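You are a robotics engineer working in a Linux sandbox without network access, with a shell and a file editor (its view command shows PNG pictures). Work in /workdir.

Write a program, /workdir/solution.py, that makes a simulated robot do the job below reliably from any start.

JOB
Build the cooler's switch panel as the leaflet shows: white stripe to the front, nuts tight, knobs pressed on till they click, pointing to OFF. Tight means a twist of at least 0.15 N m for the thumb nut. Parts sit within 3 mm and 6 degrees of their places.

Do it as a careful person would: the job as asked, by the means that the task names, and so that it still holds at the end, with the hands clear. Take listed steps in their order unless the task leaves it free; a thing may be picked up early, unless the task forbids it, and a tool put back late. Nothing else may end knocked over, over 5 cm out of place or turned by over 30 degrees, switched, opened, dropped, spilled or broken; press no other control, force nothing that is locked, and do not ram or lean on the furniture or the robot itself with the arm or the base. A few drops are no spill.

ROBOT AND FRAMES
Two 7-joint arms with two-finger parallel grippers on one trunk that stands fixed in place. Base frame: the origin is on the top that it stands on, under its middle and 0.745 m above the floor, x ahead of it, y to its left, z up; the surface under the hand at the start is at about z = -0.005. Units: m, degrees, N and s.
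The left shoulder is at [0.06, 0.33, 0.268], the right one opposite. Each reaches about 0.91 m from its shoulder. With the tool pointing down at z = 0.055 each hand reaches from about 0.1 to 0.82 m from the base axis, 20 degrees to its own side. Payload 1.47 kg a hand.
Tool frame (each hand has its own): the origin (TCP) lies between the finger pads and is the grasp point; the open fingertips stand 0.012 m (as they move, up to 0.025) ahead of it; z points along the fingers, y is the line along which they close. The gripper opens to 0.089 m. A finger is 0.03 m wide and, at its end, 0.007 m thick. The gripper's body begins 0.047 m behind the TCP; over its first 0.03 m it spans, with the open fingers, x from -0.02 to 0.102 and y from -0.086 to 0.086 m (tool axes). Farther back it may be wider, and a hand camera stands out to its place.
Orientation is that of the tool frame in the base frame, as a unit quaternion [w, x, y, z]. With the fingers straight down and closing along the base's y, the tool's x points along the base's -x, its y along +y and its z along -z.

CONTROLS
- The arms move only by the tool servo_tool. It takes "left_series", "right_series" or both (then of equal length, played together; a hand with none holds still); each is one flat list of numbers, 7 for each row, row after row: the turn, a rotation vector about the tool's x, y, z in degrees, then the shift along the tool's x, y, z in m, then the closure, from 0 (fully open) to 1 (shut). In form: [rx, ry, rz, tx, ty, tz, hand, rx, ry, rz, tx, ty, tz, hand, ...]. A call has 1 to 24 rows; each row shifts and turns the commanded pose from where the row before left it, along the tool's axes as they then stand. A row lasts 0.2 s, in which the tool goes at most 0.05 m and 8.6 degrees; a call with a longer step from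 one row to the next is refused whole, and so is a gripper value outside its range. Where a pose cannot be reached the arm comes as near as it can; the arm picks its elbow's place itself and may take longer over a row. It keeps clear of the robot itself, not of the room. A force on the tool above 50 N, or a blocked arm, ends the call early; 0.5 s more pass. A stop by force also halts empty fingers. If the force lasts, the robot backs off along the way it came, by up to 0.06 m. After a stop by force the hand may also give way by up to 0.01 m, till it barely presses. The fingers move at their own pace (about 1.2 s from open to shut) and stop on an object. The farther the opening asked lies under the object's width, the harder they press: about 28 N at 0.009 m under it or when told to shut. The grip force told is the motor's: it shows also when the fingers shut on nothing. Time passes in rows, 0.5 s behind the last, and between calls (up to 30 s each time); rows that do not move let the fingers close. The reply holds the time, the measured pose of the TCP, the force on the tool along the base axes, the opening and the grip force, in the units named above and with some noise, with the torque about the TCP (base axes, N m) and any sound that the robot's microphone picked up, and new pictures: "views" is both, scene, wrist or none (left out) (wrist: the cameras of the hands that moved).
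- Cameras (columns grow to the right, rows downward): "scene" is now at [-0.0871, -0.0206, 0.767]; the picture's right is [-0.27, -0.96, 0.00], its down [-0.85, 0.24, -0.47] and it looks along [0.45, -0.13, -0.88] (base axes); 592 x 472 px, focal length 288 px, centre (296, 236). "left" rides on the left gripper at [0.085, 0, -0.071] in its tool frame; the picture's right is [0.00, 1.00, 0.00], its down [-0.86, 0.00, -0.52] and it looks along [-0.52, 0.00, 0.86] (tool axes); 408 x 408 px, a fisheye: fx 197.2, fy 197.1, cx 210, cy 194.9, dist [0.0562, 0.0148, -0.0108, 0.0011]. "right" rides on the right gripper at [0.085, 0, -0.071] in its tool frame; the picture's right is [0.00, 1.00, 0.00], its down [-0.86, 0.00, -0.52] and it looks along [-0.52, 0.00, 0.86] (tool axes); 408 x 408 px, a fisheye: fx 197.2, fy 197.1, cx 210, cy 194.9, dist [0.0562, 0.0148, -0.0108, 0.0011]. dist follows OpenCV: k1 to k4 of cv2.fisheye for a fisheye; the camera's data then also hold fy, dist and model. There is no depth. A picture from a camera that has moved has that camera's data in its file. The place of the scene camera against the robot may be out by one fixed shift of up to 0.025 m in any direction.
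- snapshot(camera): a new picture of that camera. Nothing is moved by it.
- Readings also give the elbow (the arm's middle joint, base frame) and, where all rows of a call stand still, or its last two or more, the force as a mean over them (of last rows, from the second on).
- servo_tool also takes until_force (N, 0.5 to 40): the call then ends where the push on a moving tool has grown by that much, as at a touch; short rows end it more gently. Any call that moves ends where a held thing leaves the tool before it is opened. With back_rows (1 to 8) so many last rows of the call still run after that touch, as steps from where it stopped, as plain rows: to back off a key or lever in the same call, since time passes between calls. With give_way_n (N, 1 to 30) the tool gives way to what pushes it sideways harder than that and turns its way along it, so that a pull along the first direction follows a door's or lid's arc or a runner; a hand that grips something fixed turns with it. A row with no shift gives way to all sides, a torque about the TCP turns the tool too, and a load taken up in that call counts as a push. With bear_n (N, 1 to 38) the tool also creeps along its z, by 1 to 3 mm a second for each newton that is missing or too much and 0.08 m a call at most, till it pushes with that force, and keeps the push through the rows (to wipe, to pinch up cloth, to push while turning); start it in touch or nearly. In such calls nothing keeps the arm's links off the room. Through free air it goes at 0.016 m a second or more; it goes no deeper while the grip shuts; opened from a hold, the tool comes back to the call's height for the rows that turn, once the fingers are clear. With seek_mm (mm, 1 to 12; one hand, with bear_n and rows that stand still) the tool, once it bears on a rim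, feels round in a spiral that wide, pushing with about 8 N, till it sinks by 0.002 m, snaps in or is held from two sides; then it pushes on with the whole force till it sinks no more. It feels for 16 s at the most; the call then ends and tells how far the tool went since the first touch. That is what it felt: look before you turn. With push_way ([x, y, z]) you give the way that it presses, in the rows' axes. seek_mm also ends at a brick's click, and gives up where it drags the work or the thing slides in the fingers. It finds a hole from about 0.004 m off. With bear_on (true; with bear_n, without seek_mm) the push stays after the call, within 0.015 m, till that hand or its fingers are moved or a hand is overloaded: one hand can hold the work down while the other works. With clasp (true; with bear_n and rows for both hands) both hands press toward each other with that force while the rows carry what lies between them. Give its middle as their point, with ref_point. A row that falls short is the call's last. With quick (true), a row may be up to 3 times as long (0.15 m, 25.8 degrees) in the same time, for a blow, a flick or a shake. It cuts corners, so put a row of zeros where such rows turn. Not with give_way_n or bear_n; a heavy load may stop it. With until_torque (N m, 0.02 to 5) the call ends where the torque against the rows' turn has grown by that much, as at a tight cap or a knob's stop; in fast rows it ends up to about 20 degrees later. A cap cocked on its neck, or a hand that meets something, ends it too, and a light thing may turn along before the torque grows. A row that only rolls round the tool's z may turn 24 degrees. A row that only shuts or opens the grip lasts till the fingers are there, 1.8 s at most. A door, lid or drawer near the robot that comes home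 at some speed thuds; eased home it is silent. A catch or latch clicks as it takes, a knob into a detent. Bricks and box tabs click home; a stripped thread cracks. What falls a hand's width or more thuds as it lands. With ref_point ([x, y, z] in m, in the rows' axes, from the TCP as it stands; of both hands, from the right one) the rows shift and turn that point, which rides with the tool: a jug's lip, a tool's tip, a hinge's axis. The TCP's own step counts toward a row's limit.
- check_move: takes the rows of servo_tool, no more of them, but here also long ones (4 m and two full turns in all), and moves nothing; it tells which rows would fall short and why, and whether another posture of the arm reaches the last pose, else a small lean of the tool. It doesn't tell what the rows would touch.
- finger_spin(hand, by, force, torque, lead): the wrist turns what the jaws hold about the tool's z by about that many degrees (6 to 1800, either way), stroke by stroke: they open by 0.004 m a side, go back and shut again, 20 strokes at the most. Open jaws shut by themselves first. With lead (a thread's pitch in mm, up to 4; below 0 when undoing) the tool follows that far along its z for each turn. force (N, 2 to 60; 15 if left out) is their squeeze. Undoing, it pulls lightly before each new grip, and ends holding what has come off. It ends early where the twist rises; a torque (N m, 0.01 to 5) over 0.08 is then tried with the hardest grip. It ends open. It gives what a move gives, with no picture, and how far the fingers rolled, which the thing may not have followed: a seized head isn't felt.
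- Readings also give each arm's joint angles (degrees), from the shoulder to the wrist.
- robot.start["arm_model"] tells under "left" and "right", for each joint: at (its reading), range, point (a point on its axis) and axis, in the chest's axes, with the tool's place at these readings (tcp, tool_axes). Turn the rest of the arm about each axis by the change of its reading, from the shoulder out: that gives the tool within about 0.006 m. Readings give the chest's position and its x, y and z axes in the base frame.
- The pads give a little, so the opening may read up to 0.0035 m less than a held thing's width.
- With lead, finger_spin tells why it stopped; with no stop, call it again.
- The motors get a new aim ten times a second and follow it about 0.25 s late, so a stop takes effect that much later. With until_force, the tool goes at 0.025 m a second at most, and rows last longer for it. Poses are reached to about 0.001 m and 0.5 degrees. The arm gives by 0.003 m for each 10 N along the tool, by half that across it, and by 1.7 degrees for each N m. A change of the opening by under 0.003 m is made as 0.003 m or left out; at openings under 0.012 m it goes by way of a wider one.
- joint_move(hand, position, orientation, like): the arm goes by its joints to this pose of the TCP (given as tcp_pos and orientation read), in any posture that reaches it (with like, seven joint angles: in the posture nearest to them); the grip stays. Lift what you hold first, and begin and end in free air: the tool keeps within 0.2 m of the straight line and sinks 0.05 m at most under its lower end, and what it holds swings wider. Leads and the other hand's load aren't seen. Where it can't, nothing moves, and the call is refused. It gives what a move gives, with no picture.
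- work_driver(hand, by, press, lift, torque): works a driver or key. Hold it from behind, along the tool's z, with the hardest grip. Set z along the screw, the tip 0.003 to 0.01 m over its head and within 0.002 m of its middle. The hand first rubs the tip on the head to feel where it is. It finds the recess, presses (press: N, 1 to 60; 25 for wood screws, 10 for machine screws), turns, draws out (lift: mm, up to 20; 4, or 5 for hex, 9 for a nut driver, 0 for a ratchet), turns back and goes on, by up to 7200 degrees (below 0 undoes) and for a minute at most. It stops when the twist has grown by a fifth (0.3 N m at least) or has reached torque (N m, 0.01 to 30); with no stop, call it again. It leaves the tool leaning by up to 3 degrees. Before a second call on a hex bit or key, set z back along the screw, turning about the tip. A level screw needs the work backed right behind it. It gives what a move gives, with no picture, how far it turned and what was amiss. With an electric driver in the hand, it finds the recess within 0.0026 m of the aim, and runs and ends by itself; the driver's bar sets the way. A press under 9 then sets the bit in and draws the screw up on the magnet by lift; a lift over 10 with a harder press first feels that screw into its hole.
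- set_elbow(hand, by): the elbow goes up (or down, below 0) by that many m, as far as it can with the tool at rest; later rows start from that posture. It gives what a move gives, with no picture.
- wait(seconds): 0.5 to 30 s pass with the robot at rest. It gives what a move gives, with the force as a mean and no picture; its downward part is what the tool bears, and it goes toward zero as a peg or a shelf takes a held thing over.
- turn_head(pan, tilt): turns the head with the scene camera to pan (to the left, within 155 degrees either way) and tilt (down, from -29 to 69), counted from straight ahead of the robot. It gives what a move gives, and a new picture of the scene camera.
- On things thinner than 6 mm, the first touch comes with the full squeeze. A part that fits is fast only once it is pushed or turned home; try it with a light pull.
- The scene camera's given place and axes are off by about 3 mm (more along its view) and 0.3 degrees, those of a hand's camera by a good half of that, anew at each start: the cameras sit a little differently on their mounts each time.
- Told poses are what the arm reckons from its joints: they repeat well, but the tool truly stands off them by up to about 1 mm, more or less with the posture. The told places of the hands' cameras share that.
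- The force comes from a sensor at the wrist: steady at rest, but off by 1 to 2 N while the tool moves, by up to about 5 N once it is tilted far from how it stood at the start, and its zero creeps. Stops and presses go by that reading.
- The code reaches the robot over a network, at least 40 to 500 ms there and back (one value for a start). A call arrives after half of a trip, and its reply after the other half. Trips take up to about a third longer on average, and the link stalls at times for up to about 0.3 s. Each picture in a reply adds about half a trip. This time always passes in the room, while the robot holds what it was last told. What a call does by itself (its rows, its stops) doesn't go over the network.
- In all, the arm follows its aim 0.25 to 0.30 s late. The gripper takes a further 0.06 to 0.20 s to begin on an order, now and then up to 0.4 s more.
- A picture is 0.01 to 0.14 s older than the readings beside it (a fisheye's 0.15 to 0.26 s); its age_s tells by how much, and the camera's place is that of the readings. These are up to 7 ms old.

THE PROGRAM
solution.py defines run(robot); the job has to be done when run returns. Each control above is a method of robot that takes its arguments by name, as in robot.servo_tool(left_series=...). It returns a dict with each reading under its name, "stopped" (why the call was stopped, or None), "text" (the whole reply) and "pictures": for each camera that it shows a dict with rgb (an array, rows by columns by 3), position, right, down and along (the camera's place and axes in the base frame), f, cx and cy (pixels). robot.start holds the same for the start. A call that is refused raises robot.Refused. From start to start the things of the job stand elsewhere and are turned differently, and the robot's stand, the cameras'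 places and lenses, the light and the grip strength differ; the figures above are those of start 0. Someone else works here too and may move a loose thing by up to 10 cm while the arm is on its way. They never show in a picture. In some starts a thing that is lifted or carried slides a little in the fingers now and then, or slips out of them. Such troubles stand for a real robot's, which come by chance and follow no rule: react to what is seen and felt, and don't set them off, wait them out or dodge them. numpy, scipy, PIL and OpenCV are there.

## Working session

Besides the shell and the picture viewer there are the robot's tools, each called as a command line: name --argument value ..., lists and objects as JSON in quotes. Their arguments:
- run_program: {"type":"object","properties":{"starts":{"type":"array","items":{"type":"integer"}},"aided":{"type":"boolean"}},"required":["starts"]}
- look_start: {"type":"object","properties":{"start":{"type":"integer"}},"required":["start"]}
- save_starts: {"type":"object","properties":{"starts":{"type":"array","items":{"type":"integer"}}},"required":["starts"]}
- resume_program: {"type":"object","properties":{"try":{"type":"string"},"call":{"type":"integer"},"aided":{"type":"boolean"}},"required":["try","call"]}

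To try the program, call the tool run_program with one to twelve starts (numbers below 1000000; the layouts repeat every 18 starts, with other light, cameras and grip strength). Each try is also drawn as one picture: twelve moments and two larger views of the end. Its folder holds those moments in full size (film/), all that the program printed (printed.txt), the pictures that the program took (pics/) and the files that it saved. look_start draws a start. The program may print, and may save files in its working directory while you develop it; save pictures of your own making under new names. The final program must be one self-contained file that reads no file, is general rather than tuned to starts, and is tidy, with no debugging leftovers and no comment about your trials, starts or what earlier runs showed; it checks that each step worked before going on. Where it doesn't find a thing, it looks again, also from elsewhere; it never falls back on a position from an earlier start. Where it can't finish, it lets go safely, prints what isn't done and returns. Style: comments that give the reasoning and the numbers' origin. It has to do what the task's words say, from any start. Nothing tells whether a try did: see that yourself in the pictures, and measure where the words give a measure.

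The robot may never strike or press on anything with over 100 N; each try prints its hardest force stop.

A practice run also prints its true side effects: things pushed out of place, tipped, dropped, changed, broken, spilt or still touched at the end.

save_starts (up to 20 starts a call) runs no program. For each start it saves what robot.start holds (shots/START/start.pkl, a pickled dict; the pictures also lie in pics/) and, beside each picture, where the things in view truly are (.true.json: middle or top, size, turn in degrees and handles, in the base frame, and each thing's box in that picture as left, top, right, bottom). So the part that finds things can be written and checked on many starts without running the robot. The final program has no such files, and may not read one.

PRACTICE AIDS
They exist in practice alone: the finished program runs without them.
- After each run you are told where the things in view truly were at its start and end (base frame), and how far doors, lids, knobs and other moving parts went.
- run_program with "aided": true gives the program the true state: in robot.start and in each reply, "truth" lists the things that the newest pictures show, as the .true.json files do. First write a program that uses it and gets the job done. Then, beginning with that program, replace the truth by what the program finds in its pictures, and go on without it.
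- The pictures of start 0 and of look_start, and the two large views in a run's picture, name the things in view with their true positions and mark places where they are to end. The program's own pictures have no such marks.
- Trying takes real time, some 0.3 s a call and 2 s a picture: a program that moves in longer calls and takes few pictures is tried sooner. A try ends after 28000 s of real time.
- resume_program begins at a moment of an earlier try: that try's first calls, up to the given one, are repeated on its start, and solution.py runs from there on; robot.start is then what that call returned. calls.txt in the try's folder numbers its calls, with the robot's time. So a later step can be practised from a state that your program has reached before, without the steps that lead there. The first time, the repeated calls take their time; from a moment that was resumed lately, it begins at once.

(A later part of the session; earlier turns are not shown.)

```bash
cd /workdir && cat src/h_parts.py src/i_plan.py
```

```text
# ----------------------------------------------------------------------------
# The parts: how each is found and how it may be held
# ----------------------------------------------------------------------------

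# A part that is there scores over the first; other things hardly ever reach the second.
LIKELY, SURE = 0.2, 0.5


# tool is the tool's pose in the part's frame, and width is the part's width between the fingers.
Hold = namedtuple('Hold', 'price tool width')


class Part(Thing):
    """A loose part; its measures are in mm.

    widths maps each yaw of the hand against the part to the part's width there.
    tips are the heights of the fingertips over its foot, the best first, and offsets places along it.
    period is the turn after which it fits its seat again, and marks tell its front from its back.
    falls are the turns, about its own axis and then about a level one, after which it can lie still.
    """

    def __init__(self, name, kind, widths, tips, period, falls, marks=(), offsets=(0,)):
        # With a shape of its own a part can tell itself from its twins in the backdrop.
        super().__init__(name, Shape(*kind.solids))
        self.widths, self.tips, self.period, self.marks, self.offsets = widths, tips, period, marks, offsets
        self.falls = [turn(0, tilt) @ turn(2, yaw) for yaw, tilt in falls]
        self.kind, self.round = kind, kind.round[0]
        self.seat, self.dropped = None, False
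        self.lost_at = []  # Where it has gone missing since a hand last took it.
        self.jams = 0  # How often it has stuck on its way in.
        self.trust = 0.0  # What speaks for its sitting right besides its looks, as a score.
        self.perched = False  # Whether it has fallen on something, so that its pose is known only roughly.

    def lose(self):
        self.lost_at.append(self.pose)
        self.pose = None

    def drop(self):
        self.dropped = True
        self.lose()

    def foot(self, at):
        return apply(at, self.shape.rims()[0])[:, 2].min()

    def can_lie(self, at, things, height):
        """Whether at a pose the part rests on something, and reaches no farther into it than a rough fit explains."""
        rim, middle = apply(at, self.shape.rims()[0]), apply(at, self.shape.middle)
        gaps = np.min([rim[:, 2] - height, *(thing.gap(rim, 0) for thing in things)], 0)
        twin = any(thing.name == self.name and norm(middle - thing.middle) < 12 * MM for thing in things)
        return not twin and abs(gaps.min()) < 6 * MM and np.mean(gaps < -0.5 * MM) < 0.4

    def lies_flat(self, at, height):
        """Whether at a pose the part rests on a bench of that height alone."""
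        stable = min(norm(rotation[2] - at[2, :3]) for rotation in [np.eye(3)] + self.falls) < 0.02
        return stable and abs(self.foot(at) - height) < 2 * MM

    def lying(self, spot, rotation):
        """The pose in which the part, turned so, rests with its middle over a spot."""
        under = [*(rotation @ self.shape.middle)[:2], (self.shape.rims()[0] @ rotation[2]).min()]
        return pose(spot - under, rotation)

    def holds(self, pitches, edgewise=False):
        """The ways to hold the part as it lies; with edgewise, also those at the very edge of the 30 mm wide fingers."""
        at = pose() if self.kind is PLATE else self.pose  # The plate is held in the same way however it leans.
        tips = self.tips + (self.tips[-1] + 4,) * self.dropped if upright(at) else (2.5, 5, 8, 12, 18)
        heights = apply(at, self.shape.rims()[0])[:, 2] / MM
        waist = (self.tips[0] * MM + self.shape.high[2]) / 2
        for pitch, (yaw, width), tip, offset in itertools.product(pitches, self.widths.items(), tips, self.offsets):
            x, y, z = at[:3, :3] @ turn(2, yaw)[:, 1]
            # A part that lies askew is wider between the fingers, till they square it up.
            skew = abs(z) if abs(z) > 0.1 else 0
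            if skew > 0.7 * self.perched:
                continue
            axes, width = downward(np.degrees(np.arctan2(-x, y)), pitch), width + 20 * skew
            # A leaning finger dips one corner.  As a rule that corner is drawn in towards the
            # part's middle, so that the finger's end crosses the middle at most 3 mm higher.
            end = axes[:, 0] * np.copysign(1, axes[2, 0])
            usual = 3 / max(end[2], 0.2)
            for corner in [usual] + [c for c in (5.5, 24.5) if edgewise and abs(c - usual) > 5]:
                height = heights.min() + max(tip + min(corner, usual) * end[2], 2.5 + corner * end[2])
                middle = [*apply(at, [offset * MM, 0, waist])[:2], height * MM]
                place = middle + (15 - corner) * MM * end - fingertip(width * MM) * axes[:, 2]
                tool = inverse(at) @ pose(place, axes)
                clear = (self.shape.distance(apply(tool, HAND[:, 1:4] * MM)) > HAND[:, 4] * MM).all()
                if clear and height < heights.max() - 5.5:
                    price = 3 * abs(pitch) + 30 * tips.index(tip) + 2 * abs(offset) + 50 * (corner != usual) + 400 * skew
                    yield Hold(price, tool, width * MM)

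    def scored(self, views, rough, spread=ON_BENCH):
        """A score from 0 to 1 and the pose whose outline fits the edges next to a rough pose."""
        if self.round and lean_of(rough) < 1:
            spread = spread[:5] + (0,)
        at, quality = refine(views, self.shape, rough, spread, (3, 2, 2))
        if self.kind is CAPACITOR:
            # It has no colour of its own, so its edges count twice.  About 0.8 of its pixels look grey.
            return quality ** 2 * greyness(views, self.shape, at) / 0.8, at
        return quality * resemblance(views, self.shape, at), at

    def turned(self, at, rotation):
        """A pose turned about the part's middle."""
        pivot = pose(apply(at, self.shape.middle))
        return pivot @ pose(rotation=rotation) @ inverse(pivot) @ at

    def fit(self, views, rough, spread):
        """Like scored, from a pose that may be 18 mm off and turned any way round."""
        half = self.period // 2 if upright(rough) else 180
        yaws = [0] if self.round and upright(rough) else range(-7, 8) if self.kind is PLATE else range(-half, half, 15)
        poses = [self.turned(rough, turn(2, yaw)) for yaw in yaws]
        gains, poses = (aim_by_edges if self.kind is CAPACITOR else aim)(views, self.shape, poses, 0.018)
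        crests = [i for i in np.argsort(-gains) if gains[i] >= max(gains[i - 1], np.roll(gains, -1)[i])]
        best = max((self.scored(views, at, spread) for at in [rough] + [poses[i] for i in crests[:4]]), key=first)
        if LIKELY / 3 < best[0] < SURE:
            # Faint colours aim poorly, so the edges get a chance from some places nearby.
            best = max(best, *(self.scored(views, shifted(best[1], 4 * MM * way), spread) for way in HEXAGON), key=first)
        return best

    def askew(self, views, best):
        """Tilts a fit in steps of 20 degrees for as long as its score grows."""
        while True:
            tilts = Rotation.from_rotvec(20 * HEXAGON, degrees=True).as_matrix()
            better = max((self.scored(views, self.turned(best[1], tilt), FREE) for tilt in tilts), key=first)
            if better[0] < best[0] + 0.03:
                return best
            best = better

    def recognise(self, views, rough, perched=False):
        """Like fit, but a part that has been dropped may lie on any side, and its marks tell which way round it is."""
        spot = np.append(apply(rough, self.shape.middle)[:2], self.foot(rough))
        others = [self.lying(spot, rotation) for rotation in [np.eye(3)] + self.falls
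                  if self.dropped and norm(rotation[2] - rough[2, :3]) > 0.1]
        fits = [self.fit(views, start, LEVEL if perched else ON_BENCH) for start in [rough] + others]
        if perched:
            fits = [self.askew(views, fit) if fit[0] > LIKELY / 2 else fit for fit in fits]
        score, at = max(fits, key=first)
        if self.kind is CAPACITOR:
            # Its outline is nearly the same upright and on its side, so its print has a say.
            score, at = max(fits, key=lambda fit: fit[0] + self.evidence(views, self.oriented(views, fit[1])) / 2)
        return score, self.oriented(views, at, rough)

    def evidence(self, views, at):
        """How well the views bear out the part's marks at a pose; 0 if they don't show their places."""
        return sum(mark(views, self.shape, at) for mark in self.marks)

    def oriented(self, views, at, expected=None):
        """Of the poses with the same outline, the one whose marks are seen; failing that, the one most as expected."""
        turns = [np.eye(3)]
        if self.kind is KNOB:
            # On its side it rests on one of its flats.
            turns = [turn(2, yaw) @ turn(0, over) for over in (0, 180) for yaw in range(0, 360, 8 if abs(at[2, 2]) > 0.5 else 30)]
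        elif self.kind is CAPACITOR:
            turns += [turn(1, 180)] * self.dropped
        elif self.marks and upright(at):
            turns.append(turn(2, 180))
        pivot = self.shape.middle * UP
        poses = [at @ pose(pivot - rotation @ pivot, rotation) for rotation in turns]
        at = max(poses, key=lambda p: (self.evidence(views, p), -apart(p, at if expected is None else expected)[1]))
        for _ in range(2 * (self.kind is KNOB and upright(at))):
            at = at @ pose(yaw=pointer_error(views, self.shape, at))
        return at


def all_parts():
    def all_round(width, start=0):
        return dict.fromkeys(range(start, 360, 30), width)

    sides, over = [(0, 90), (90, 90), (270, 90)], [(0, 180)]
    # The fingertips stay over the 8 mm high frames and rings, and over the feet of lamp and fuse holder.
    # A switch on its back is propped up by its terminals; lamp, fuse holder and nut can lie on their feet's rims.
    parts = [Part(colour + ' switch', switch_shape(colour), {0: 26, 90: 30, 180: 26, 270: 30}, (10,), 360,
                  sides + [(180, 117)], [partial(coloured_mark, 'brass', 'bench')]) for colour in ('yellow', 'black', 'blue')]
    parts += [Part('fuse holder', FUSE, all_round(13), (15.5,), 30, [(0, 98)]),
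              Part('pilot lamp', LAMP, all_round(12), (15,), 30, [(0, 97)]),
              Part('capacitor', CAPACITOR, {0: 36, 90: 18, 180: 36, 270: 18}, (12,), 180, sides + over, [lettering]),
              Part('face plate', PLATE, {0: 58, 180: 58}, (9, 14), 360, [], [long_words], (0, 30, -30, 60, -60))]
    parts += [Part('thumb nut', NUT, all_round(22), (4,), 30, [(0, 47), (0, 90)] + over) for _ in range(2)]
    # A knob has twelve flats.  Taken by its corners it would turn in the fingers.
    return parts + [Part('pointer knob', KNOB, all_round(38, 15), (3.5, 8), 360, [(15, 90)], [partial(coloured_mark, colour, 'white') for colour in ('red', 'hole')])
                    for _ in range(3)]


def peaks(layer, where):
    """The cells of a layer's local maxima, the highest first."""
    cells = np.argwhere((layer == cv2.dilate(layer, np.ones((5, 5)))) & (layer > 0.15) & where)
    return sorted(map(tuple, cells), key=lambda cell: -layer[cell])


def grey_spots(chart, bare):
    """The capacitor is as grey as the bare bench: it shows only by its print and by its shaded sides."""
    light = chart.tints[..., 0]
    where = (norm(chart.tints[..., 1:]) < 0.1) * cv2.erode(np.uint8(bare), np.ones((3, 3)))
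    marked = (3 * np.minimum(np.abs(light - blurred(light, 3)), 0.1) + np.clip(-light, 0, 0.3)) * where
    return 10 * (blurred(marked, 4) - blurred(marked, 10)) * np.minimum(chart.weight / 400 ** 2, 1)


def nearest(views, place):
    """The five nearest views of a place."""
    shown = [view for view in views if view.shows(place[None] + 0.016 * UP)[0]]
    return sorted(shown, key=lambda view: norm(view.eye - place))[:5] or views[-1:]


def find_parts(room, views, wanted, centre, span):
    """Gives a pose to each wanted part that the views show within span of centre."""
    chart = Chart(views, room.height + 0.016, centre, (span, span))
    ground = chart.points(np.stack(np.indices(chart.weight.shape), -1)) - 0.016 * UP
    free = (chart.weight > 1) & on_bench(room, ground)
    for thing in room.body + room.things():
        free &= thing.gap(ground + 3 * MM * UP, 0.006, 0) > 0
    dark = np.any([footplate.gap(ground, 0.01, 0) < 0 for footplate in room.footplates], 0)
    corners = [pose([*(footplate.middle[:2] + (x, y)), room.height]) for footplate in room.footplates
               for x in (-0.07, 0.07) for y in (-0.06, 0, 0.06)]

    def stand_outs(part, poses, count):
        """The few poses, each within 40 mm of a given one, that best explain what differs from the backdrop."""
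        aims = [aim(nearest(views, at[:3, 3]), part.shape, [at], 0.04)
                for at in poses if np.abs(at[:2, 3] - centre[:2]).max() < span]
        return [at for (gain,), (at,) in sorted(aims, key=first, reverse=True)[:count] if gain > 0]

    def hints(part):
        """Rough poses that are worth a fit."""
        if part.kind is PLATE:
            yield shifted(chart.find(PLATE, range(0, 180, 4), free, rim=10)[1], -0.016 * UP)
        else:
            if part.kind is CAPACITOR:
                layer = grey_spots(Chart(views, room.height + 0.006, centre, (span, span)), free & ~dark)
            else:
                layer = chart.likeness(part.shape)
            # The footplates' dark corners look like dark parts, and must not crowd out the other hints.
            yield from (pose(ground[cell]) for cell in peaks(layer, free & ~dark)[:6] + peaks(layer, free & dark)[:3])
            yield from stand_outs(part, corners, 2)
        if part.dropped:
            # It may lie on the chassis, on its frames, on the switches or on the plate.
            places = [[x, 0, z] for x in np.linspace(-0.13, 0.13, 5) for z in (0.011, 0.018, 0.027, 0.037, 0.05)]
            yaw = yaw_of(part.lost_at[0])
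            yield from stand_outs(part, [pose(place, yaw=yaw) for place in apply(room.chassis.pose, places)], 3)

    for part in sorted(wanted, key=lambda p: (p.kind is CAPACITOR, -p.shape.size)):
        best = LIKELY
        for rough in hints(part):
            score, at = part.recognise(nearest(views, rough[:3, 3]), rough, not part.lies_flat(rough, room.height))
            # A place where the part has been missed before may hold a mere look-alike.
            score -= 0.1 * sum(apart(at, lost)[0] < 0.025 for lost in part.lost_at)
            if score > 0.1: note('cand', part.name, score, part.can_lie(at, room.body + room.things(part), room.height), at, true_of(part, at))  #D
            if score > best and part.can_lie(at, room.body + room.things(part), room.height):
                best, part.pose, part.perched = score, at, not part.lies_flat(at, room.height)
            if best > SURE:
                break
        if part.pose is not None:
            free &= part.gap(ground, 0.008, 0) > 0
            note('found', part.name, best, part.pose, true_of(part, part.pose))  #D


# ----------------------------------------------------------------------------
# Planning: which hand takes a part, how, and whether it has to be set down on the way
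# ----------------------------------------------------------------------------

# A hand at a part whose pose is at.  Its joints are those of the hand hovering over it.
Grasp = namedtuple('Grasp', 'price arm hold at opening joints')
Plan = namedtuple('Plan', 'price start end final')
LET_GO = 8 * MM  # How far the fingers open past a part to release it.
PITCHES = (0, 15, -15, 27, -27)  # Near a pillar a hand has to lean.


def hover_over(room, tool, way=UP):
    """The pose along a way from tool at which a held part clears the 55 mm studs."""
    return shifted(tool, max(room.height + 0.12 - tool[2, 3], 0.06) * way / way[2])


def way_in(tool):
    """The line on which a hand comes to a part: along the fingers, but no flatter than 45 degrees."""
    x, y, z = -tool[:3, 2]
    return np.array([x, y, max(z, np.hypot(x, y))])


def cheapest(options):
    return min(filter(None, options), key=first, default=None)


class Planner:
    """Prices the ways of moving one part.  A price counts roughly in degrees of wrist travel."""

    def __init__(self, room, part):
        self.room, self.part, self.known = room, part, {}

    def reach(self, arm, tool, gap, way, mate):
        """The price of working at a tool pose and the posture for hovering over it, or None.

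        mate is the grasp at the other end of the carry, if that is known.
        """
        wrist = mate and flipped(mate.joints)
        key = (arm, gap, wrist, *np.round([*way, *tool.flat], 4))
            self.known[key] = self.work_out(arm, tool, hover_over(self.room, tool, way), gap, wrist)

    def work_out(self, arm, tool, hover, gap, wrist):
        joints = postures(arm.side, tool)
        if not len(joints):
            return None
        balls = np.concatenate([HAND, finger_balls(gap)])
        centres = np.array([apply(m, balls[:, 1:4] * MM) for m in np.linspace(tool, hover, 5)])
        gaps = self.room.gaps(centres, balls[:, 4] * MM, self.part).min(0)
        if gaps.min() < 0:
            return None
        fixed = 5000 * np.clip(0.01 - gaps[1:], 0, None).sum()
        for mishap in self.room.mishaps:
            distance, angle = apart(mishap.at @ mishap.hold.tool, tool)
            fixed += (mishap.arm is arm and distance < 0.03) * (30 + 120 * (angle < 10))
        # Behind the mast is hard to get to.
        x, y, _ = hover[:3, 3] - SHOULDER[arm.side]
        fixed += 100 * (np.degrees(np.arctan2(y, x)) * SENSE[arm.side][0] > 115)
        # Plain postures are best: the arm in one plane and off its joints' ends.
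        price = np.abs(joints) @ [0, 0, 0.6, 0, 1, 0, 0.1] + 4 * np.clip(25 - slack(joints), 0, None)
        # Flipping the wrist during a carry would swing the part sideways by 45 degrees or more.
        price += 100 * flipped(joints) if wrist is None else 600 * (flipped(joints) != wrist)
        for batch in np.array_split(np.argsort(price), len(joints) // 24 + 1):
            spare = arm.spare(joints[batch], gap, self.part)
            prices = fixed + price[batch] + 1500 * np.clip(0.02 - spare[:, -7:], 0, None).sum(1)
            for k in [k for k in np.argsort(prices) if spare[k].min() >= 0][:3]:
                high = arm.slid_posture(joints[batch[k]], hover, gap, self.part)
                if high is not None:
                    return prices[k], high
        return None

    def start(self, arm, hold, at, mate=None):
        """The grasp that takes the part from a pose, or None."""
        tool = at @ hold.tool
        for extra, opening in ((0, hold.width + 2 * LET_GO), (40, hold.width + LET_GO)):
            found = self.reach(arm, tool, opening, way_in(tool), mate)
            if found:
                return Grasp(hold.price + extra + found[0], arm, hold, at, opening, found[1])
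        return None

    def end(self, arm, hold, at, mate=None):
        """The grasp that leaves the part at a pose, or None."""
        found = self.reach(arm, at @ hold.tool, hold.width + LET_GO, UP, mate)
        return found and Grasp(found[0], arm, hold, at, hold.width + LET_GO, found[1])

    def starts(self, at, pitches, edgewise=False):
        """The few best grasps of each arm for taking the part from a pose."""
        holds = list(self.part.holds(pitches, edgewise))
        found = [[self.start(arm, hold, at) for hold in holds] for arm in self.room.arms]
        return [grasp for grasps in found for grasp in sorted(filter(None, grasps), key=first)[:3]]

    @staticmethod
    def join(start, end, final=False):
        return start and end and Plan(start.price + end.price + 0.2 * norm((end.joints - start.joints) * WEIGHTS), start, end, final)

    def resting_places(self, rotation):
        """Lists of poses, turned all round, at free spots of the bench; first those that suit both arms."""
        room, rim = self.room, self.part.shape.rims()[0][::4]
        if self.part.kind is PLATE:
            rotation = turn(2, yaw_of(rotation))  # It is always laid flat.
        spots = bench_spots(room, room.chassis.middle, 0.5)
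        spots = spots[on_bench(room, spots, 0.12) & (spots[:, 0] > 0.1)] * [1, 1, 0] + room.height * UP
        obstacles = room.body + room.footplates + room.things(self.part)
        free = np.min([thing.gap(spots + 0.01 * UP, 0, 0.2) for thing in obstacles], 0)
        stretch = [np.abs(norm((spots - at)[:, :2]) - 0.42) for at in SHOULDER.values()]
        price = np.max(stretch, 0) + np.min(stretch, 0) - 4 * np.minimum(free, 0.1)
        for _ in range(8):
            spot = spots[price.argmin()]
            price[norm(spots - spot) < 0.1] += 1
            poses = [self.part.lying(spot, turn(2, yaw) @ rotation) for yaw in range(0, 360, 30)]
            yield [at for at in poses if min(thing.gap(apply(at, rim), 0).min() for thing in obstacles) > 0.025]

    def put_by(self, start, rotation):
        """The plan that leaves the part, turned so, anywhere on the bench; as low as the fingers allow."""
        def plans():
            for poses in self.resting_places(rotation):
                for at in poses[:1]:
                    low = apply(at @ start.hold.tool, finger_balls(start.hold.width)[:, 1:4] * MM)[:, 2].min()
                    poses = [shifted(at, max(self.room.height + 2 * MM - low, 0) * UP) for at in poses]
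                yield cheapest(self.join(start, self.end(start.arm, start.hold, at, start)) for at in poses)

        return cheapest(itertools.islice(filter(None, plans()), 2))

    def aside(self):
        """The plan that moves the part, as it lies, to a free spot of the bench."""
        at = self.part.pose
        return next(filter(None, (self.put_by(start, at[:3, :3]) for start in sorted(self.starts(at, PITCHES, True), key=first))), None)

    def to_feet(self, at):
        """The plan that tips a fallen part up by about a quarter turn: the hand leans one way, then the other.

        It can lean by 65 degrees with its camera on top, and by 35 with its camera underneath.
        """
        angle = 90 if lean_of(at) > 150 else min(lean_of(at), 100)
        plans = []
        for pitch, sense in ((35, 1), (30, 1), (35 - angle, -1), (30 - angle, -1)):
            for start in self.starts(at, [pitch]):
                tipped = at @ start.hold.tool @ pose(rotation=turn(1, sense * angle)) @ inverse(start.hold.tool)
                if lean_of(tipped) < lean_of(at) - angle + 12:
                    plans.append((start.price, start, tipped[:3, :3]))
        return next(filter(None, (self.put_by(start, rotation) for _, start, rotation in sorted(plans, key=first))), None)

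    def to_seat(self, ends, at):
        """The cheapest plan from a pose to one of some grasps, which are sorted by price."""
        best = None
        for end in ends:
            if best and end.price + end.hold.price > best.price:
                break
            best = cheapest([best, self.join(self.start(end.arm, end.hold, at, end), end, True)])
        return best

    def plan(self, seat, pitches):
        """The next move on the part's way to its seat, or None."""
        part, onward = self.part, self.to_feet
        if part.perched:
            return self.aside()
        if upright(part.pose):
            seats = [seat @ pose(yaw=yaw) for yaw in range(0, 360, part.period)]
            ends = filter(None, itertools.starmap(self.end, itertools.product(self.room.arms, part.holds(pitches), seats)))
            # At the seat an awkward hold counts twice.
            onward = partial(self.to_seat, sorted((end._replace(price=end.price + end.hold.price) for end in ends), key=first))
        plans = [onward(part.pose)]
        if not plans[0] or plans[0].price > (300 if plans[0].final else 450):
            starts = self.starts(part.pose, [0])
            if not starts or cheapest(starts).price > 150:
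                starts = self.starts(part.pose, [0, 15, -15, 27, -27, 37, -39, -50], True)
            for poses in self.resting_places(part.pose[:3, :3]):
                alike = part.period == 30 and upright(part.pose)
                for group in [poses] if alike else zip(poses):
                    leg = cheapest(self.join(s, self.end(s.arm, s.hold, at, s)) for s in starts for at in group)
                    rest = leg and onward(leg.end.at)
                    if rest:
                        plans.append(leg._replace(price=leg.price + rest.price + 150))
                if len(plans) > 3:
                    break
        return cheapest(plans)
```

```bash
cd /workdir && cat src/j_work.py
```

```text
# ----------------------------------------------------------------------------
# Taking, carrying and setting in
# ----------------------------------------------------------------------------

def search(room, wanted, centre, radius, count):
    """Looks for some parts within a radius of a place, from up to count new points of view."""
    views = sweep(room, bench_spots(room, centre, radius), [], count, (0.14, 0.28), 1300)
    keep('search', part=wanted[0].name, views=views, at=pose(centre), radius=radius, height=room.height, wall=room.wall.pose)  #D
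    find_parts(room, views, wanted, centre, radius + 0.04)


def find_again(room, part):
    """Looks for a part where it first went missing, and then over more and more of the bench."""
    everywhere = room.chassis.middle, 0.7, 14
    near = [(at[:3, 3], radius, count) for at in part.lost_at[:1] for radius, count in ((0.14, 4), (0.3, 7))]
    for place in near + [everywhere] * 2:
        search(room, [part], *place)
        if part.pose is not None:
            return
    raise Unfinished(f'the {part.name} is nowhere to be found within reach')


def measure_part(arm, part):
    """Measures the part under a hovering hand.  False if it is no longer as it was."""
    views = arm.study(part.middle)
    if part.perched:
        score, at = part.scored(views, part.pose)  # Two views don't tell anew how it lies.
    else:
        score, at = part.recognise(views, part.pose)
        at = refine(views, part.shape, at, (0.01, 0.01, 0.0005 * (len(views) - 1), 0, 0, 0.3 * (not part.round)), (2, 1.5))[0]
    distance, angle = apart(at, part.pose)
    note('measure', part.name, len(views), score, 0, at, distance * 1000, angle, true_of(part, at))  #D
    keep('measure', part=part.name, views=views, at=at, prior=part.pose)  #D
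    if score < LIKELY * 0.75:  # At a known place less will do.
        part.lose()
        return False
    part.pose = at
    return distance < 0.01 and angle < 12


def approach(part, grasp):
    """Brings a hand over a part and measures it.  False if it is no longer as it was."""
    arm, arm.room.doing = grasp.arm, grasp
    arm.grip(grasp.opening)
    arm.travel(grasp.joints)
    return measure_part(arm, part)


def get_down(arm, part, tool):
    """Brings the open fingers gently round a part."""
    touched = arm.slide(tool, 0.005, until_force=4)['stopped']
    if apart(arm.tool, tool)[0] > 3 * MM:
        note('short', touched, (inverse(tool) @ arm.tool)[:3, 3] * 1000, arm.joints, true_of(part, part.pose))  #D
        raise Trouble(f'the hand does not get down to the {part.name}')
    if touched:
        arm.shift(3 * MM * UP)  # The fingers touch bottom, and will reach 2 mm farther as they shut.


def shut_on(arm, part, width):
    arm.grip(0)
    # A part that leans by 10 degrees is up to a twelfth wider between the fingers.
    tolerance = width / 2 if part.perched or not upright(part.pose) else max(2 * MM, width / 12)
    if abs(arm.gap - width) > tolerance:
        raise Trouble(f'the fingers shut to {arm.gap / MM:.0f} mm, which is not the width of the {part.name}')


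def take(part, grasp):
    arm, tool = grasp.arm, part.pose @ grasp.hold.tool
    hover = hover_over(arm.room, tool, way_in(tool))
    arm.slide(hover)
    try:
        get_down(arm, part, tool)
        shut_on(arm, part, grasp.hold.width)
        note('grip', part.name, arm.gap, (inverse(tool) @ arm.tool)[:3, 3] * 1000, arm.force)  #D
        # The fingers centre the part and square it up; along them it stays where it was seen.
        arm.load, arm.in_hand, part.lost_at = part, inverse(grasp.hold.tool), []
        arm.grasp = grasp._replace(hold=grasp.hold._replace(width=min(grasp.hold.width, arm.gap)))
        arm.in_hand[::2, 3] = (inverse(arm.tool) @ part.pose)[::2, 3]
    finally:
        if arm.gap < 3 * MM:
            part.lose()  # It has been moved, or it was a look-alike.
        if not arm.load:
            arm.grip(grasp.opening)
        arm.shift((hover - arm.tool)[:3, 3])


def measure_seat(arm, seat):
    """The seat's pose as the hovering hand sees it, which takes in that arm's own errors."""
    chassis = arm.room.chassis
    views = arm.study(apply(chassis.pose, seat.place + seat.entry * UP))
    keep('seat', part=seat.name, views=views, at=chassis.pose, place=seat.place)  #D
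    if seat.pin:
        expected = chassis.pose @ pose(seat.place)
        at, quality = refine(views, seat.pin, expected, (0.002, 0.002, 0, 0, 0, 0), (4, 2, 1.5))
        note('pin', len(views), quality, (inverse(chassis.pose) @ at)[:3, 3] * 1000)  #D
        return at if quality > 0.25 else expected
    at, quality = refine(views, CHASSIS, chassis.pose, LEVEL, (4, 2, 1.5))
    note('seat', len(views), quality, inverse(chassis.pose) @ at)  #D
    if quality < 0.35:
        raise Trouble(f'the {arm.side} hand does not see the seat')
    chassis.pose = at
    return at @ pose(seat.place)


def lower(arm, goal, entry, enough, feel=False):
    """Lowers the held part from over the height of its first possible touch to within enough of goal."""
    target = goal @ inverse(arm.in_hand)
    # On the way down the joints' friction carries the hand 0.4 mm outward.
    inward = unit((SHOULDER[arm.side] - target[:3, 3]) * [1, 1, 0])
    high = shifted(target, (entry + 4 * MM) * UP + 0.4 * MM * inward)
    arm.slide(shifted(target, (arm.tool - target)[2, 3] * UP))
    if not arm.can_slide(target):
        raise NoWay(f'the {arm.side} hand cannot get down with the {arm.load.name}')
    arm.settle(high)
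    note('settled', (inverse(high) @ arm.tool)[:3, 3] * 1000, apart(high, arm.tool)[1], yaw_of(inverse(high) @ arm.tool))  #D

    def short():
        return (arm.tool - target)[2, 3]

    for force, step in ((3, 2 * MM), (8, 0.7 * MM)):
        if short() > enough:
            arm.shift(-(short() + 4 * MM) * UP, step, until_force=force)
            note('touch', force, (arm.tool - target)[:3, 3] * 1000, arm.force, true_of(arm.load, arm.load.pose))  #D
    if feel and short() > enough:
        reply = arm.servo([STILL] * 3, bear_n=8, seek_mm=2.5, push_way=(-arm.tool[2, :3]).tolist())
        note('seek', (arm.tool - target)[:3, 3] * 1000, arm.force, reply['stopped'], true_of(arm.load, arm.load.pose))  #D
    if short() > enough:
        keep('stuck', part=arm.load.name, views=[arm.look()], at=arm.load.pose)  #D
        arm.load.jams += 1
        raise Trouble(f'the {arm.load.name} stops {short() / MM:.0f} mm too high')


def release(arm):
    arm.load = None
    arm.grip(arm.gap + LET_GO)
    arm.shift((hover_over(arm.room, arm.tool) - arm.tool)[:3, 3])


def look_round(room, spots, count):
    """Close views of some spots on the chassis from several sides."""
    return sweep(room, spots, [], count, (0.14, 0.2), 1300)


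def is_there(views, part):
    """Whether the views show a part in its seat.  There it resembles itself by 0.55 or more."""
    if part.kind is CAPACITOR:
        return cradle_filled(views, part.shape, part.pose)
    return resemblance(views, part.shape, part.pose) > 0.4


def check_seated(arm, part):
    """Looks whether a part has stayed where it was let go, and the right way round."""
    goal, views = part.pose, arm.study(part.middle)
    note('sits', part.name, resemblance(views, part.shape, goal), is_there(views, part), true_of(part, goal))  #D
    keep('sits', part=part.name, views=views, at=goal, prior=goal)  #D
    if not is_there(views, part):
        views = look_round(arm.room, bench_spots(arm.room, part.middle, 0.05), 3)
        if not is_there(views, part):
            part.drop()
            raise Trouble(f'the {part.name} is not seen to sit in its place')
    for inner in arm.room.parts:
        if part.kind is PLATE and inner.kind in (LAMP, FUSE):
            if not any(shows_through(view, inner.shape, inner.pose) for view in views):
                part.perched, part.jams, inner.trust = True, 2, -1  # The plate has to come off again.
                raise Trouble(f'the {inner.name} does not show through the face plate')
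    part.dropped = False
    part.pose = part.oriented(views, goal)
    if apart(part.pose, goal)[1] > 20:
        raise Trouble(f'the {part.name} is turned by {apart(part.pose, goal)[1]:.0f} degrees in its place')


def set_down(grasp):
    """Leaves the held part on the bench."""
    arm, arm.room.doing = grasp.arm, grasp
    part, at = arm.load, grasp.at
    arm.travel(grasp.joints)
    # A part that has slid in the fingers may hang up to 10 mm lower than it was taken.
    lower(arm, at, 12 * MM, 10 * MM)
    spot = [*apply(at, part.shape.middle)[:2], arm.room.height]
    part.pose = part.lying(np.array(spot), turn(2, yaw_of(at)) if upright(at) else at[:3, :3])
    part.perched = False
    release(arm)


def free_hands(room):
    """After trouble: lifts the hands, and puts what they still hold on the bench."""
    for arm in room.arms:
        if arm.closure == 1 and not arm.load:
            arm.grip(arm.gap + LET_GO)
        if arm.tool[2, 3] < room.height + 0.11:
            arm.shift((hover_over(room, arm.tool) - arm.tool)[:3, 3], 0.01)
        if arm.load:
            plan = Planner(room, arm.load).put_by(arm.grasp._replace(joints=arm.joints), arm.grasp.at[:3, :3])
            set_down(plan.end if plan else arm.grasp)


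def next_move(room, seat):
    """The part to move next for the sake of a seat, and the plan for that."""
    loose = [part for part in room.parts if not part.seat]
    fitting = [part for part in loose if part.name == seat.name]
    if all(part.pose is None for part in fitting):
        find_again(room, fitting[0])
    for part in fitting:
        if part.pose is None and part.dropped:  # It may lie in the way of its twins.
            find_again(room, part)
    found = [part for part in fitting if part.pose is not None]
    found = [part for part in found if part.perched] or found
    plans = {part: Planner(room, part).plan(room.chassis.pose @ pose(seat.place), seat.pitches) for part in found}
    if not any(plans.values()):
        # It may be hemmed in by another loose part.
        plans = {part: Planner(room, part).aside() for part in loose
                 if part not in found and part.pose is not None and part.gap(found[0].middle[None], 0.04) < 0}
    if not any(plans.values()):
        for part in found:
            part.lose()
        raise Trouble(f'no hand can bring what looks like the {seat.name} to its seat')
    return min(((part, plan) for part, plan in plans.items() if plan), key=lambda move: move[1].price)


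def redo_worst(room):
    """Takes out the part that looks least like sitting right, and sets it in anew."""
    inside = [part for part in room.parts if part.seat]
    views = look_round(room, np.array([part.middle for part in inside]), 5)
    # An upset part scores about 0.25 less than one that sits right.  Each suspect gets its turn.
    note('suspects', [part.scored(nearest(views, part.middle), part.pose)[0] for part in inside])  #D
    part = min(inside, key=lambda p: p.scored(nearest(views, p.middle), p.pose)[0] + p.trust)
    seat, part.seat = part.seat, None
    part.dropped, part.perched, part.trust = True, True, max(part.trust, 0) + 0.25
    persist(room, fill, seat)


def fill(room, seat):
    """One go at filling a seat.  Gives the part once it is in; None if it has only come nearer."""
    part, plan = next_move(room, seat)
    if part.kind is PLATE and part.jams > 1 and not part.perched:
        # Once may be bad aim.  Twice means that something under the plate has been upset.
        part.jams = 1
        return redo_worst(room)
    arm, at = plan.start.arm, room.chassis.pose @ pose(seat.place)
    note('PLAN', part.name, arm.side, plan.price, plan.final, plan.start.hold.tool, plan.start.joints.round(), plan.end.joints.round())  #D
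    if part.kind is PLATE and plan.final:
        # The plate will hide the chassis from the camera, so the empty hand measures beforehand.
        room.doing = plan.end
        arm.travel(plan.end.joints)
        goal = measure_seat(arm, seat)
    if not approach(part, plan.start):
        return None
    take(part, plan.start)
    if not plan.final:
        return set_down(plan.end)
    room.doing, room.heard = plan.end, ''
    arm.travel(plan.end.joints)
    if part.kind is not PLATE:
        goal = measure_seat(arm, seat)
    goal = goal @ inverse(at) @ plan.end.at
    lower(arm, goal, seat.entry, seat.enough, True)
    part.pose = shifted(goal, max((part.pose - goal)[2, 3], 0) * UP)
    release(arm)
    check_seated(arm, part)
    part.seat = seat
    return part


# ----------------------------------------------------------------------------
# Making fast
# ----------------------------------------------------------------------------

def come_to(room, part, holds):
    """Brings the handiest hand over a seated part: gives that arm and its tool's pose at the part."""
    planner = Planner(room, part)
    grasps = filter(None, (planner.end(arm, hold, part.pose) for arm in room.arms for hold in holds))
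    grasp = min(grasps, key=lambda g: g.price + g.hold.price + norm((g.joints - g.arm.joints) * WEIGHTS), default=None)
    if not grasp:
        raise Unfinished(f'no hand gets at the {part.name}')
    if not approach(part, grasp):
        part.pose = grasp.at
        raise Trouble(f'the {grasp.arm.side} hand does not see the {part.name} in its place')
    tool = part.pose @ grasp.hold.tool
    grasp.arm.slide(hover_over(room, tool))
    return grasp.arm, tool


def tighten(room, nut):
    """Runs a nut down its stud stroke by stroke, till the wrist feels it tight."""
    holds = list(nut.holds([0]))
    width = holds[0].width
    opening = width + LET_GO
    arm, tool = come_to(room, nut, holds)
    # With the tips 6.5 mm over the 37 mm high plate, the pads cover the nut's rim all the way down.
    tool[2, 3] = room.chassis.pose[2, 3] + 43.5 * MM + fingertip(opening)
    get_down(arm, nut, tool)
    rolls = np.arange(-180, 181, 5)
    joints = arm.joints + np.outer(rolls, np.eye(7)[6] * SENSE[arm.side])
    barred = rolls[(arm.spare(joints, opening, nut).min(1) < 0) | (np.abs(joints[:, 6]) > 160)]
    end = max(barred[barred > 0].min(initial=185) - 5, 0)
    stroke = min(end - barred[barred < 0].max(initial=-185) - 5, 180)
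    note('stroke', end, stroke, arm.joints)  #D
    if stroke < 30:
        raise NoWay(f'the {arm.side} hand has no room to turn the nut')
    halfway = arm.tool @ pose(yaw=end - stroke / 2)

    def ahead():
        return stroke / 2 - yaw_of(inverse(halfway) @ arm.tool)

    snug, zeros = False, []
    for _ in range(3600 // stroke):  # The nut has about six turns to go.
        arm.roll(ahead() - stroke)
        zeros.append(arm.twist)
        shut_on(arm, nut, width)
        snug, twists = arm.roll(ahead(), 3 if snug else 10, until_torque=0.1)['stopped'], [0]
        note('turn', arm.twist, arm.force, arm.tool, arm.gap, snug)  #D
        while snug and ahead() > 0:
            # The twist grows by 0.02 N m a step and reads 0.03 off, so twice 0.21 is surely over 0.15.
            arm.roll(2.5)
            twists.append(arm.twist - np.mean(zeros))
            note('  tight', twists[-1], arm.tool, true_of(nut, nut.pose))  #D
            if min(twists[-2:]) > 0.21:
                release(arm)
                nut.pose[2, 3] = room.chassis.pose[2, 3] + 37 * MM
                return nut
        arm.grip(opening)
    raise Trouble('the nut does not get tight')


def click(room, knob):
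    """Presses on a knob's top with the shut fingers till it is heard to snap on."""
    if 'snap' in room.heard:
        return knob
    holds = []
    for yaw, pitch in itertools.product(range(15, 360, 30), PITCHES):
        axes = downward(yaw, pitch)
        lowest = fingertip(0) * axes[:, 2] - np.sign(axes[2, 0].round(3)) * 15 * MM * axes[:, 0]
        holds.append(Hold(6 * abs(pitch), pose(knob.shape.high * UP - lowest, axes), 0))
    arm, tool = come_to(room, knob, holds)
    arm.grip(0)
    if not arm.slide(shifted(tool, -6 * MM * UP), 0.003, until_force=3)['stopped']:
        raise Trouble('the fingers do not meet the knob')
    zero, top, pressed = arm.force, arm.tool[2, 3], np.zeros(3)
    note('top', (arm.tool - tool)[:3, 3] * 1000)  #D
    while 'snap' not in room.heard and (arm.force - zero)[2] < 40 and top - arm.tool[2, 3] < 4 * MM:
        # The arm gives 0.3 mm a newton along the tool and half that across: 4 N more, and none sideways.
        step = np.append((arm.force - zero)[:2] * 0.15 * MM, -1.2 * MM)
        arm.shift(step)
        pressed += step
        note('press', room.heard, arm.force - zero, (top - arm.tool[2, 3]) * 1000)  #D
    # The arm is eased off the way that it was tensed, or it would drag the knob round.
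    arm.shift(-pressed, 0.004)
    arm.shift((hover_over(room, arm.tool) - arm.tool)[:3, 3])
    knob.pose = knob.oriented(arm.study(knob.middle), knob.pose)
    note('clicked', yaw_of(inverse(room.chassis.pose) @ knob.pose), true_of(knob, knob.pose))  #D
    if 'snap' not in room.heard:
        raise Trouble('the knob does not click')
    return knob


def point_to_off(room, knob):
    """Turns a knob back to OFF, towards the plate's back, if it is seen off by half of the 6 degrees allowed."""
    def error():
        return yaw_of(inverse(room.chassis.pose) @ knob.pose)

    if abs(error()) < 3:
        return knob
    holds = list(knob.holds(PITCHES))
    arm, tool = come_to(room, knob, holds)
    get_down(arm, knob, tool)
    shut_on(arm, knob, holds[0].width)
    goal = knob.pose @ pose(yaw=-error())
    arm.slide(goal @ inverse(knob.pose) @ arm.tool)
    note('twisted', error(), arm.twist, arm.force, room.heard)  #D
    release(arm)
    knob.pose = knob.oriented(arm.study(knob.middle), goal)
    note('pointed', error(), true_of(knob, knob.pose))  #D
    return None


# ----------------------------------------------------------------------------
# The job
# ----------------------------------------------------------------------------

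# place is the part's foot on the chassis.  It can first touch at entry over that, and is in once within enough.
Seat = namedtuple('Seat', 'name place entry enough pitches pin finish')


def leaflet_steps():
    """The seats in the leaflet's order."""
    def seat(name, x, z, entry, enough, pitches=PITCHES, pin=None, finish=()):
        return Seat(name, np.array([x, 0, z]) * MM, entry * MM, enough * MM, pitches, pin, finish)

    return [seat('yellow switch', 72, 11, 8, 3), seat('black switch', 0, 11, 8, 3), seat('blue switch', -72, 11, 8, 3),
            seat('fuse holder', 36, 11, 8, 3), seat('pilot lamp', -36, 11, 8, 3), seat('capacitor', -110, 11, 9, 3),
            seat('face plate', 0, 11, 28, 2.5),
            *[seat('thumb nut', x, 37, 18, 9, (0,), STUD, [tighten]) for x in (-137, 137)],
            *[seat('pointer knob', x, 40, 11, 3, PITCHES, SHAFT, [point_to_off, click, point_to_off]) for x in (-72, 0, 72)]]


def persist(room, step, *arguments):
    """Goes at a step till it gives a result.  What went wrong is tried in another way the next time."""
    for _ in range(40):
        try:
            free_hands(room)
            room.doing = None
            result = step(room, *arguments)
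            if result:
                return result
        except Trouble as trouble:
            print(f'Trying again: {trouble}.')
            if room.doing and not isinstance(trouble, Slip):
                room.mishaps.append(room.doing)
    raise Unfinished('forty goes did not do it')


def survey(robot, room):
    first_look(robot, room)
    views = [room.view(arm.picture, arm) for arm in room.arms]
    for arm in room.arms:
        arm.shift(max(0.35 - arm.tool[2, 3], 0) * UP, 0.04)
    sweep(room, bench_spots(room, room.chassis.middle, 0.5), views, 10)
    measure_bench(room, views)
    find_parts(room, views, room.parts, room.chassis.middle, 0.66)
    missing = [part for part in room.parts if part.pose is None]
    if missing:
        search(room, missing, room.chassis.middle, 0.6, 12)


def run(robot):
    room, steps = Room(robot), leaflet_steps()
    try:
        survey(robot, room)
        while steps:
            part = persist(room, fill, steps[0])
            for step in steps[0].finish:
                persist(room, step, part)
            del steps[0]
        print('The panel is built.')
    except (Trouble, Unfinished) as reason:
        print(f'Stopped, because {reason}.  Not done: {", ".join(seat.name for seat in steps)}.')
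    with suppress(Trouble):
        free_hands(room)
        for arm in room.arms:
            arm.withdraw(arm.other.joints[None])
```

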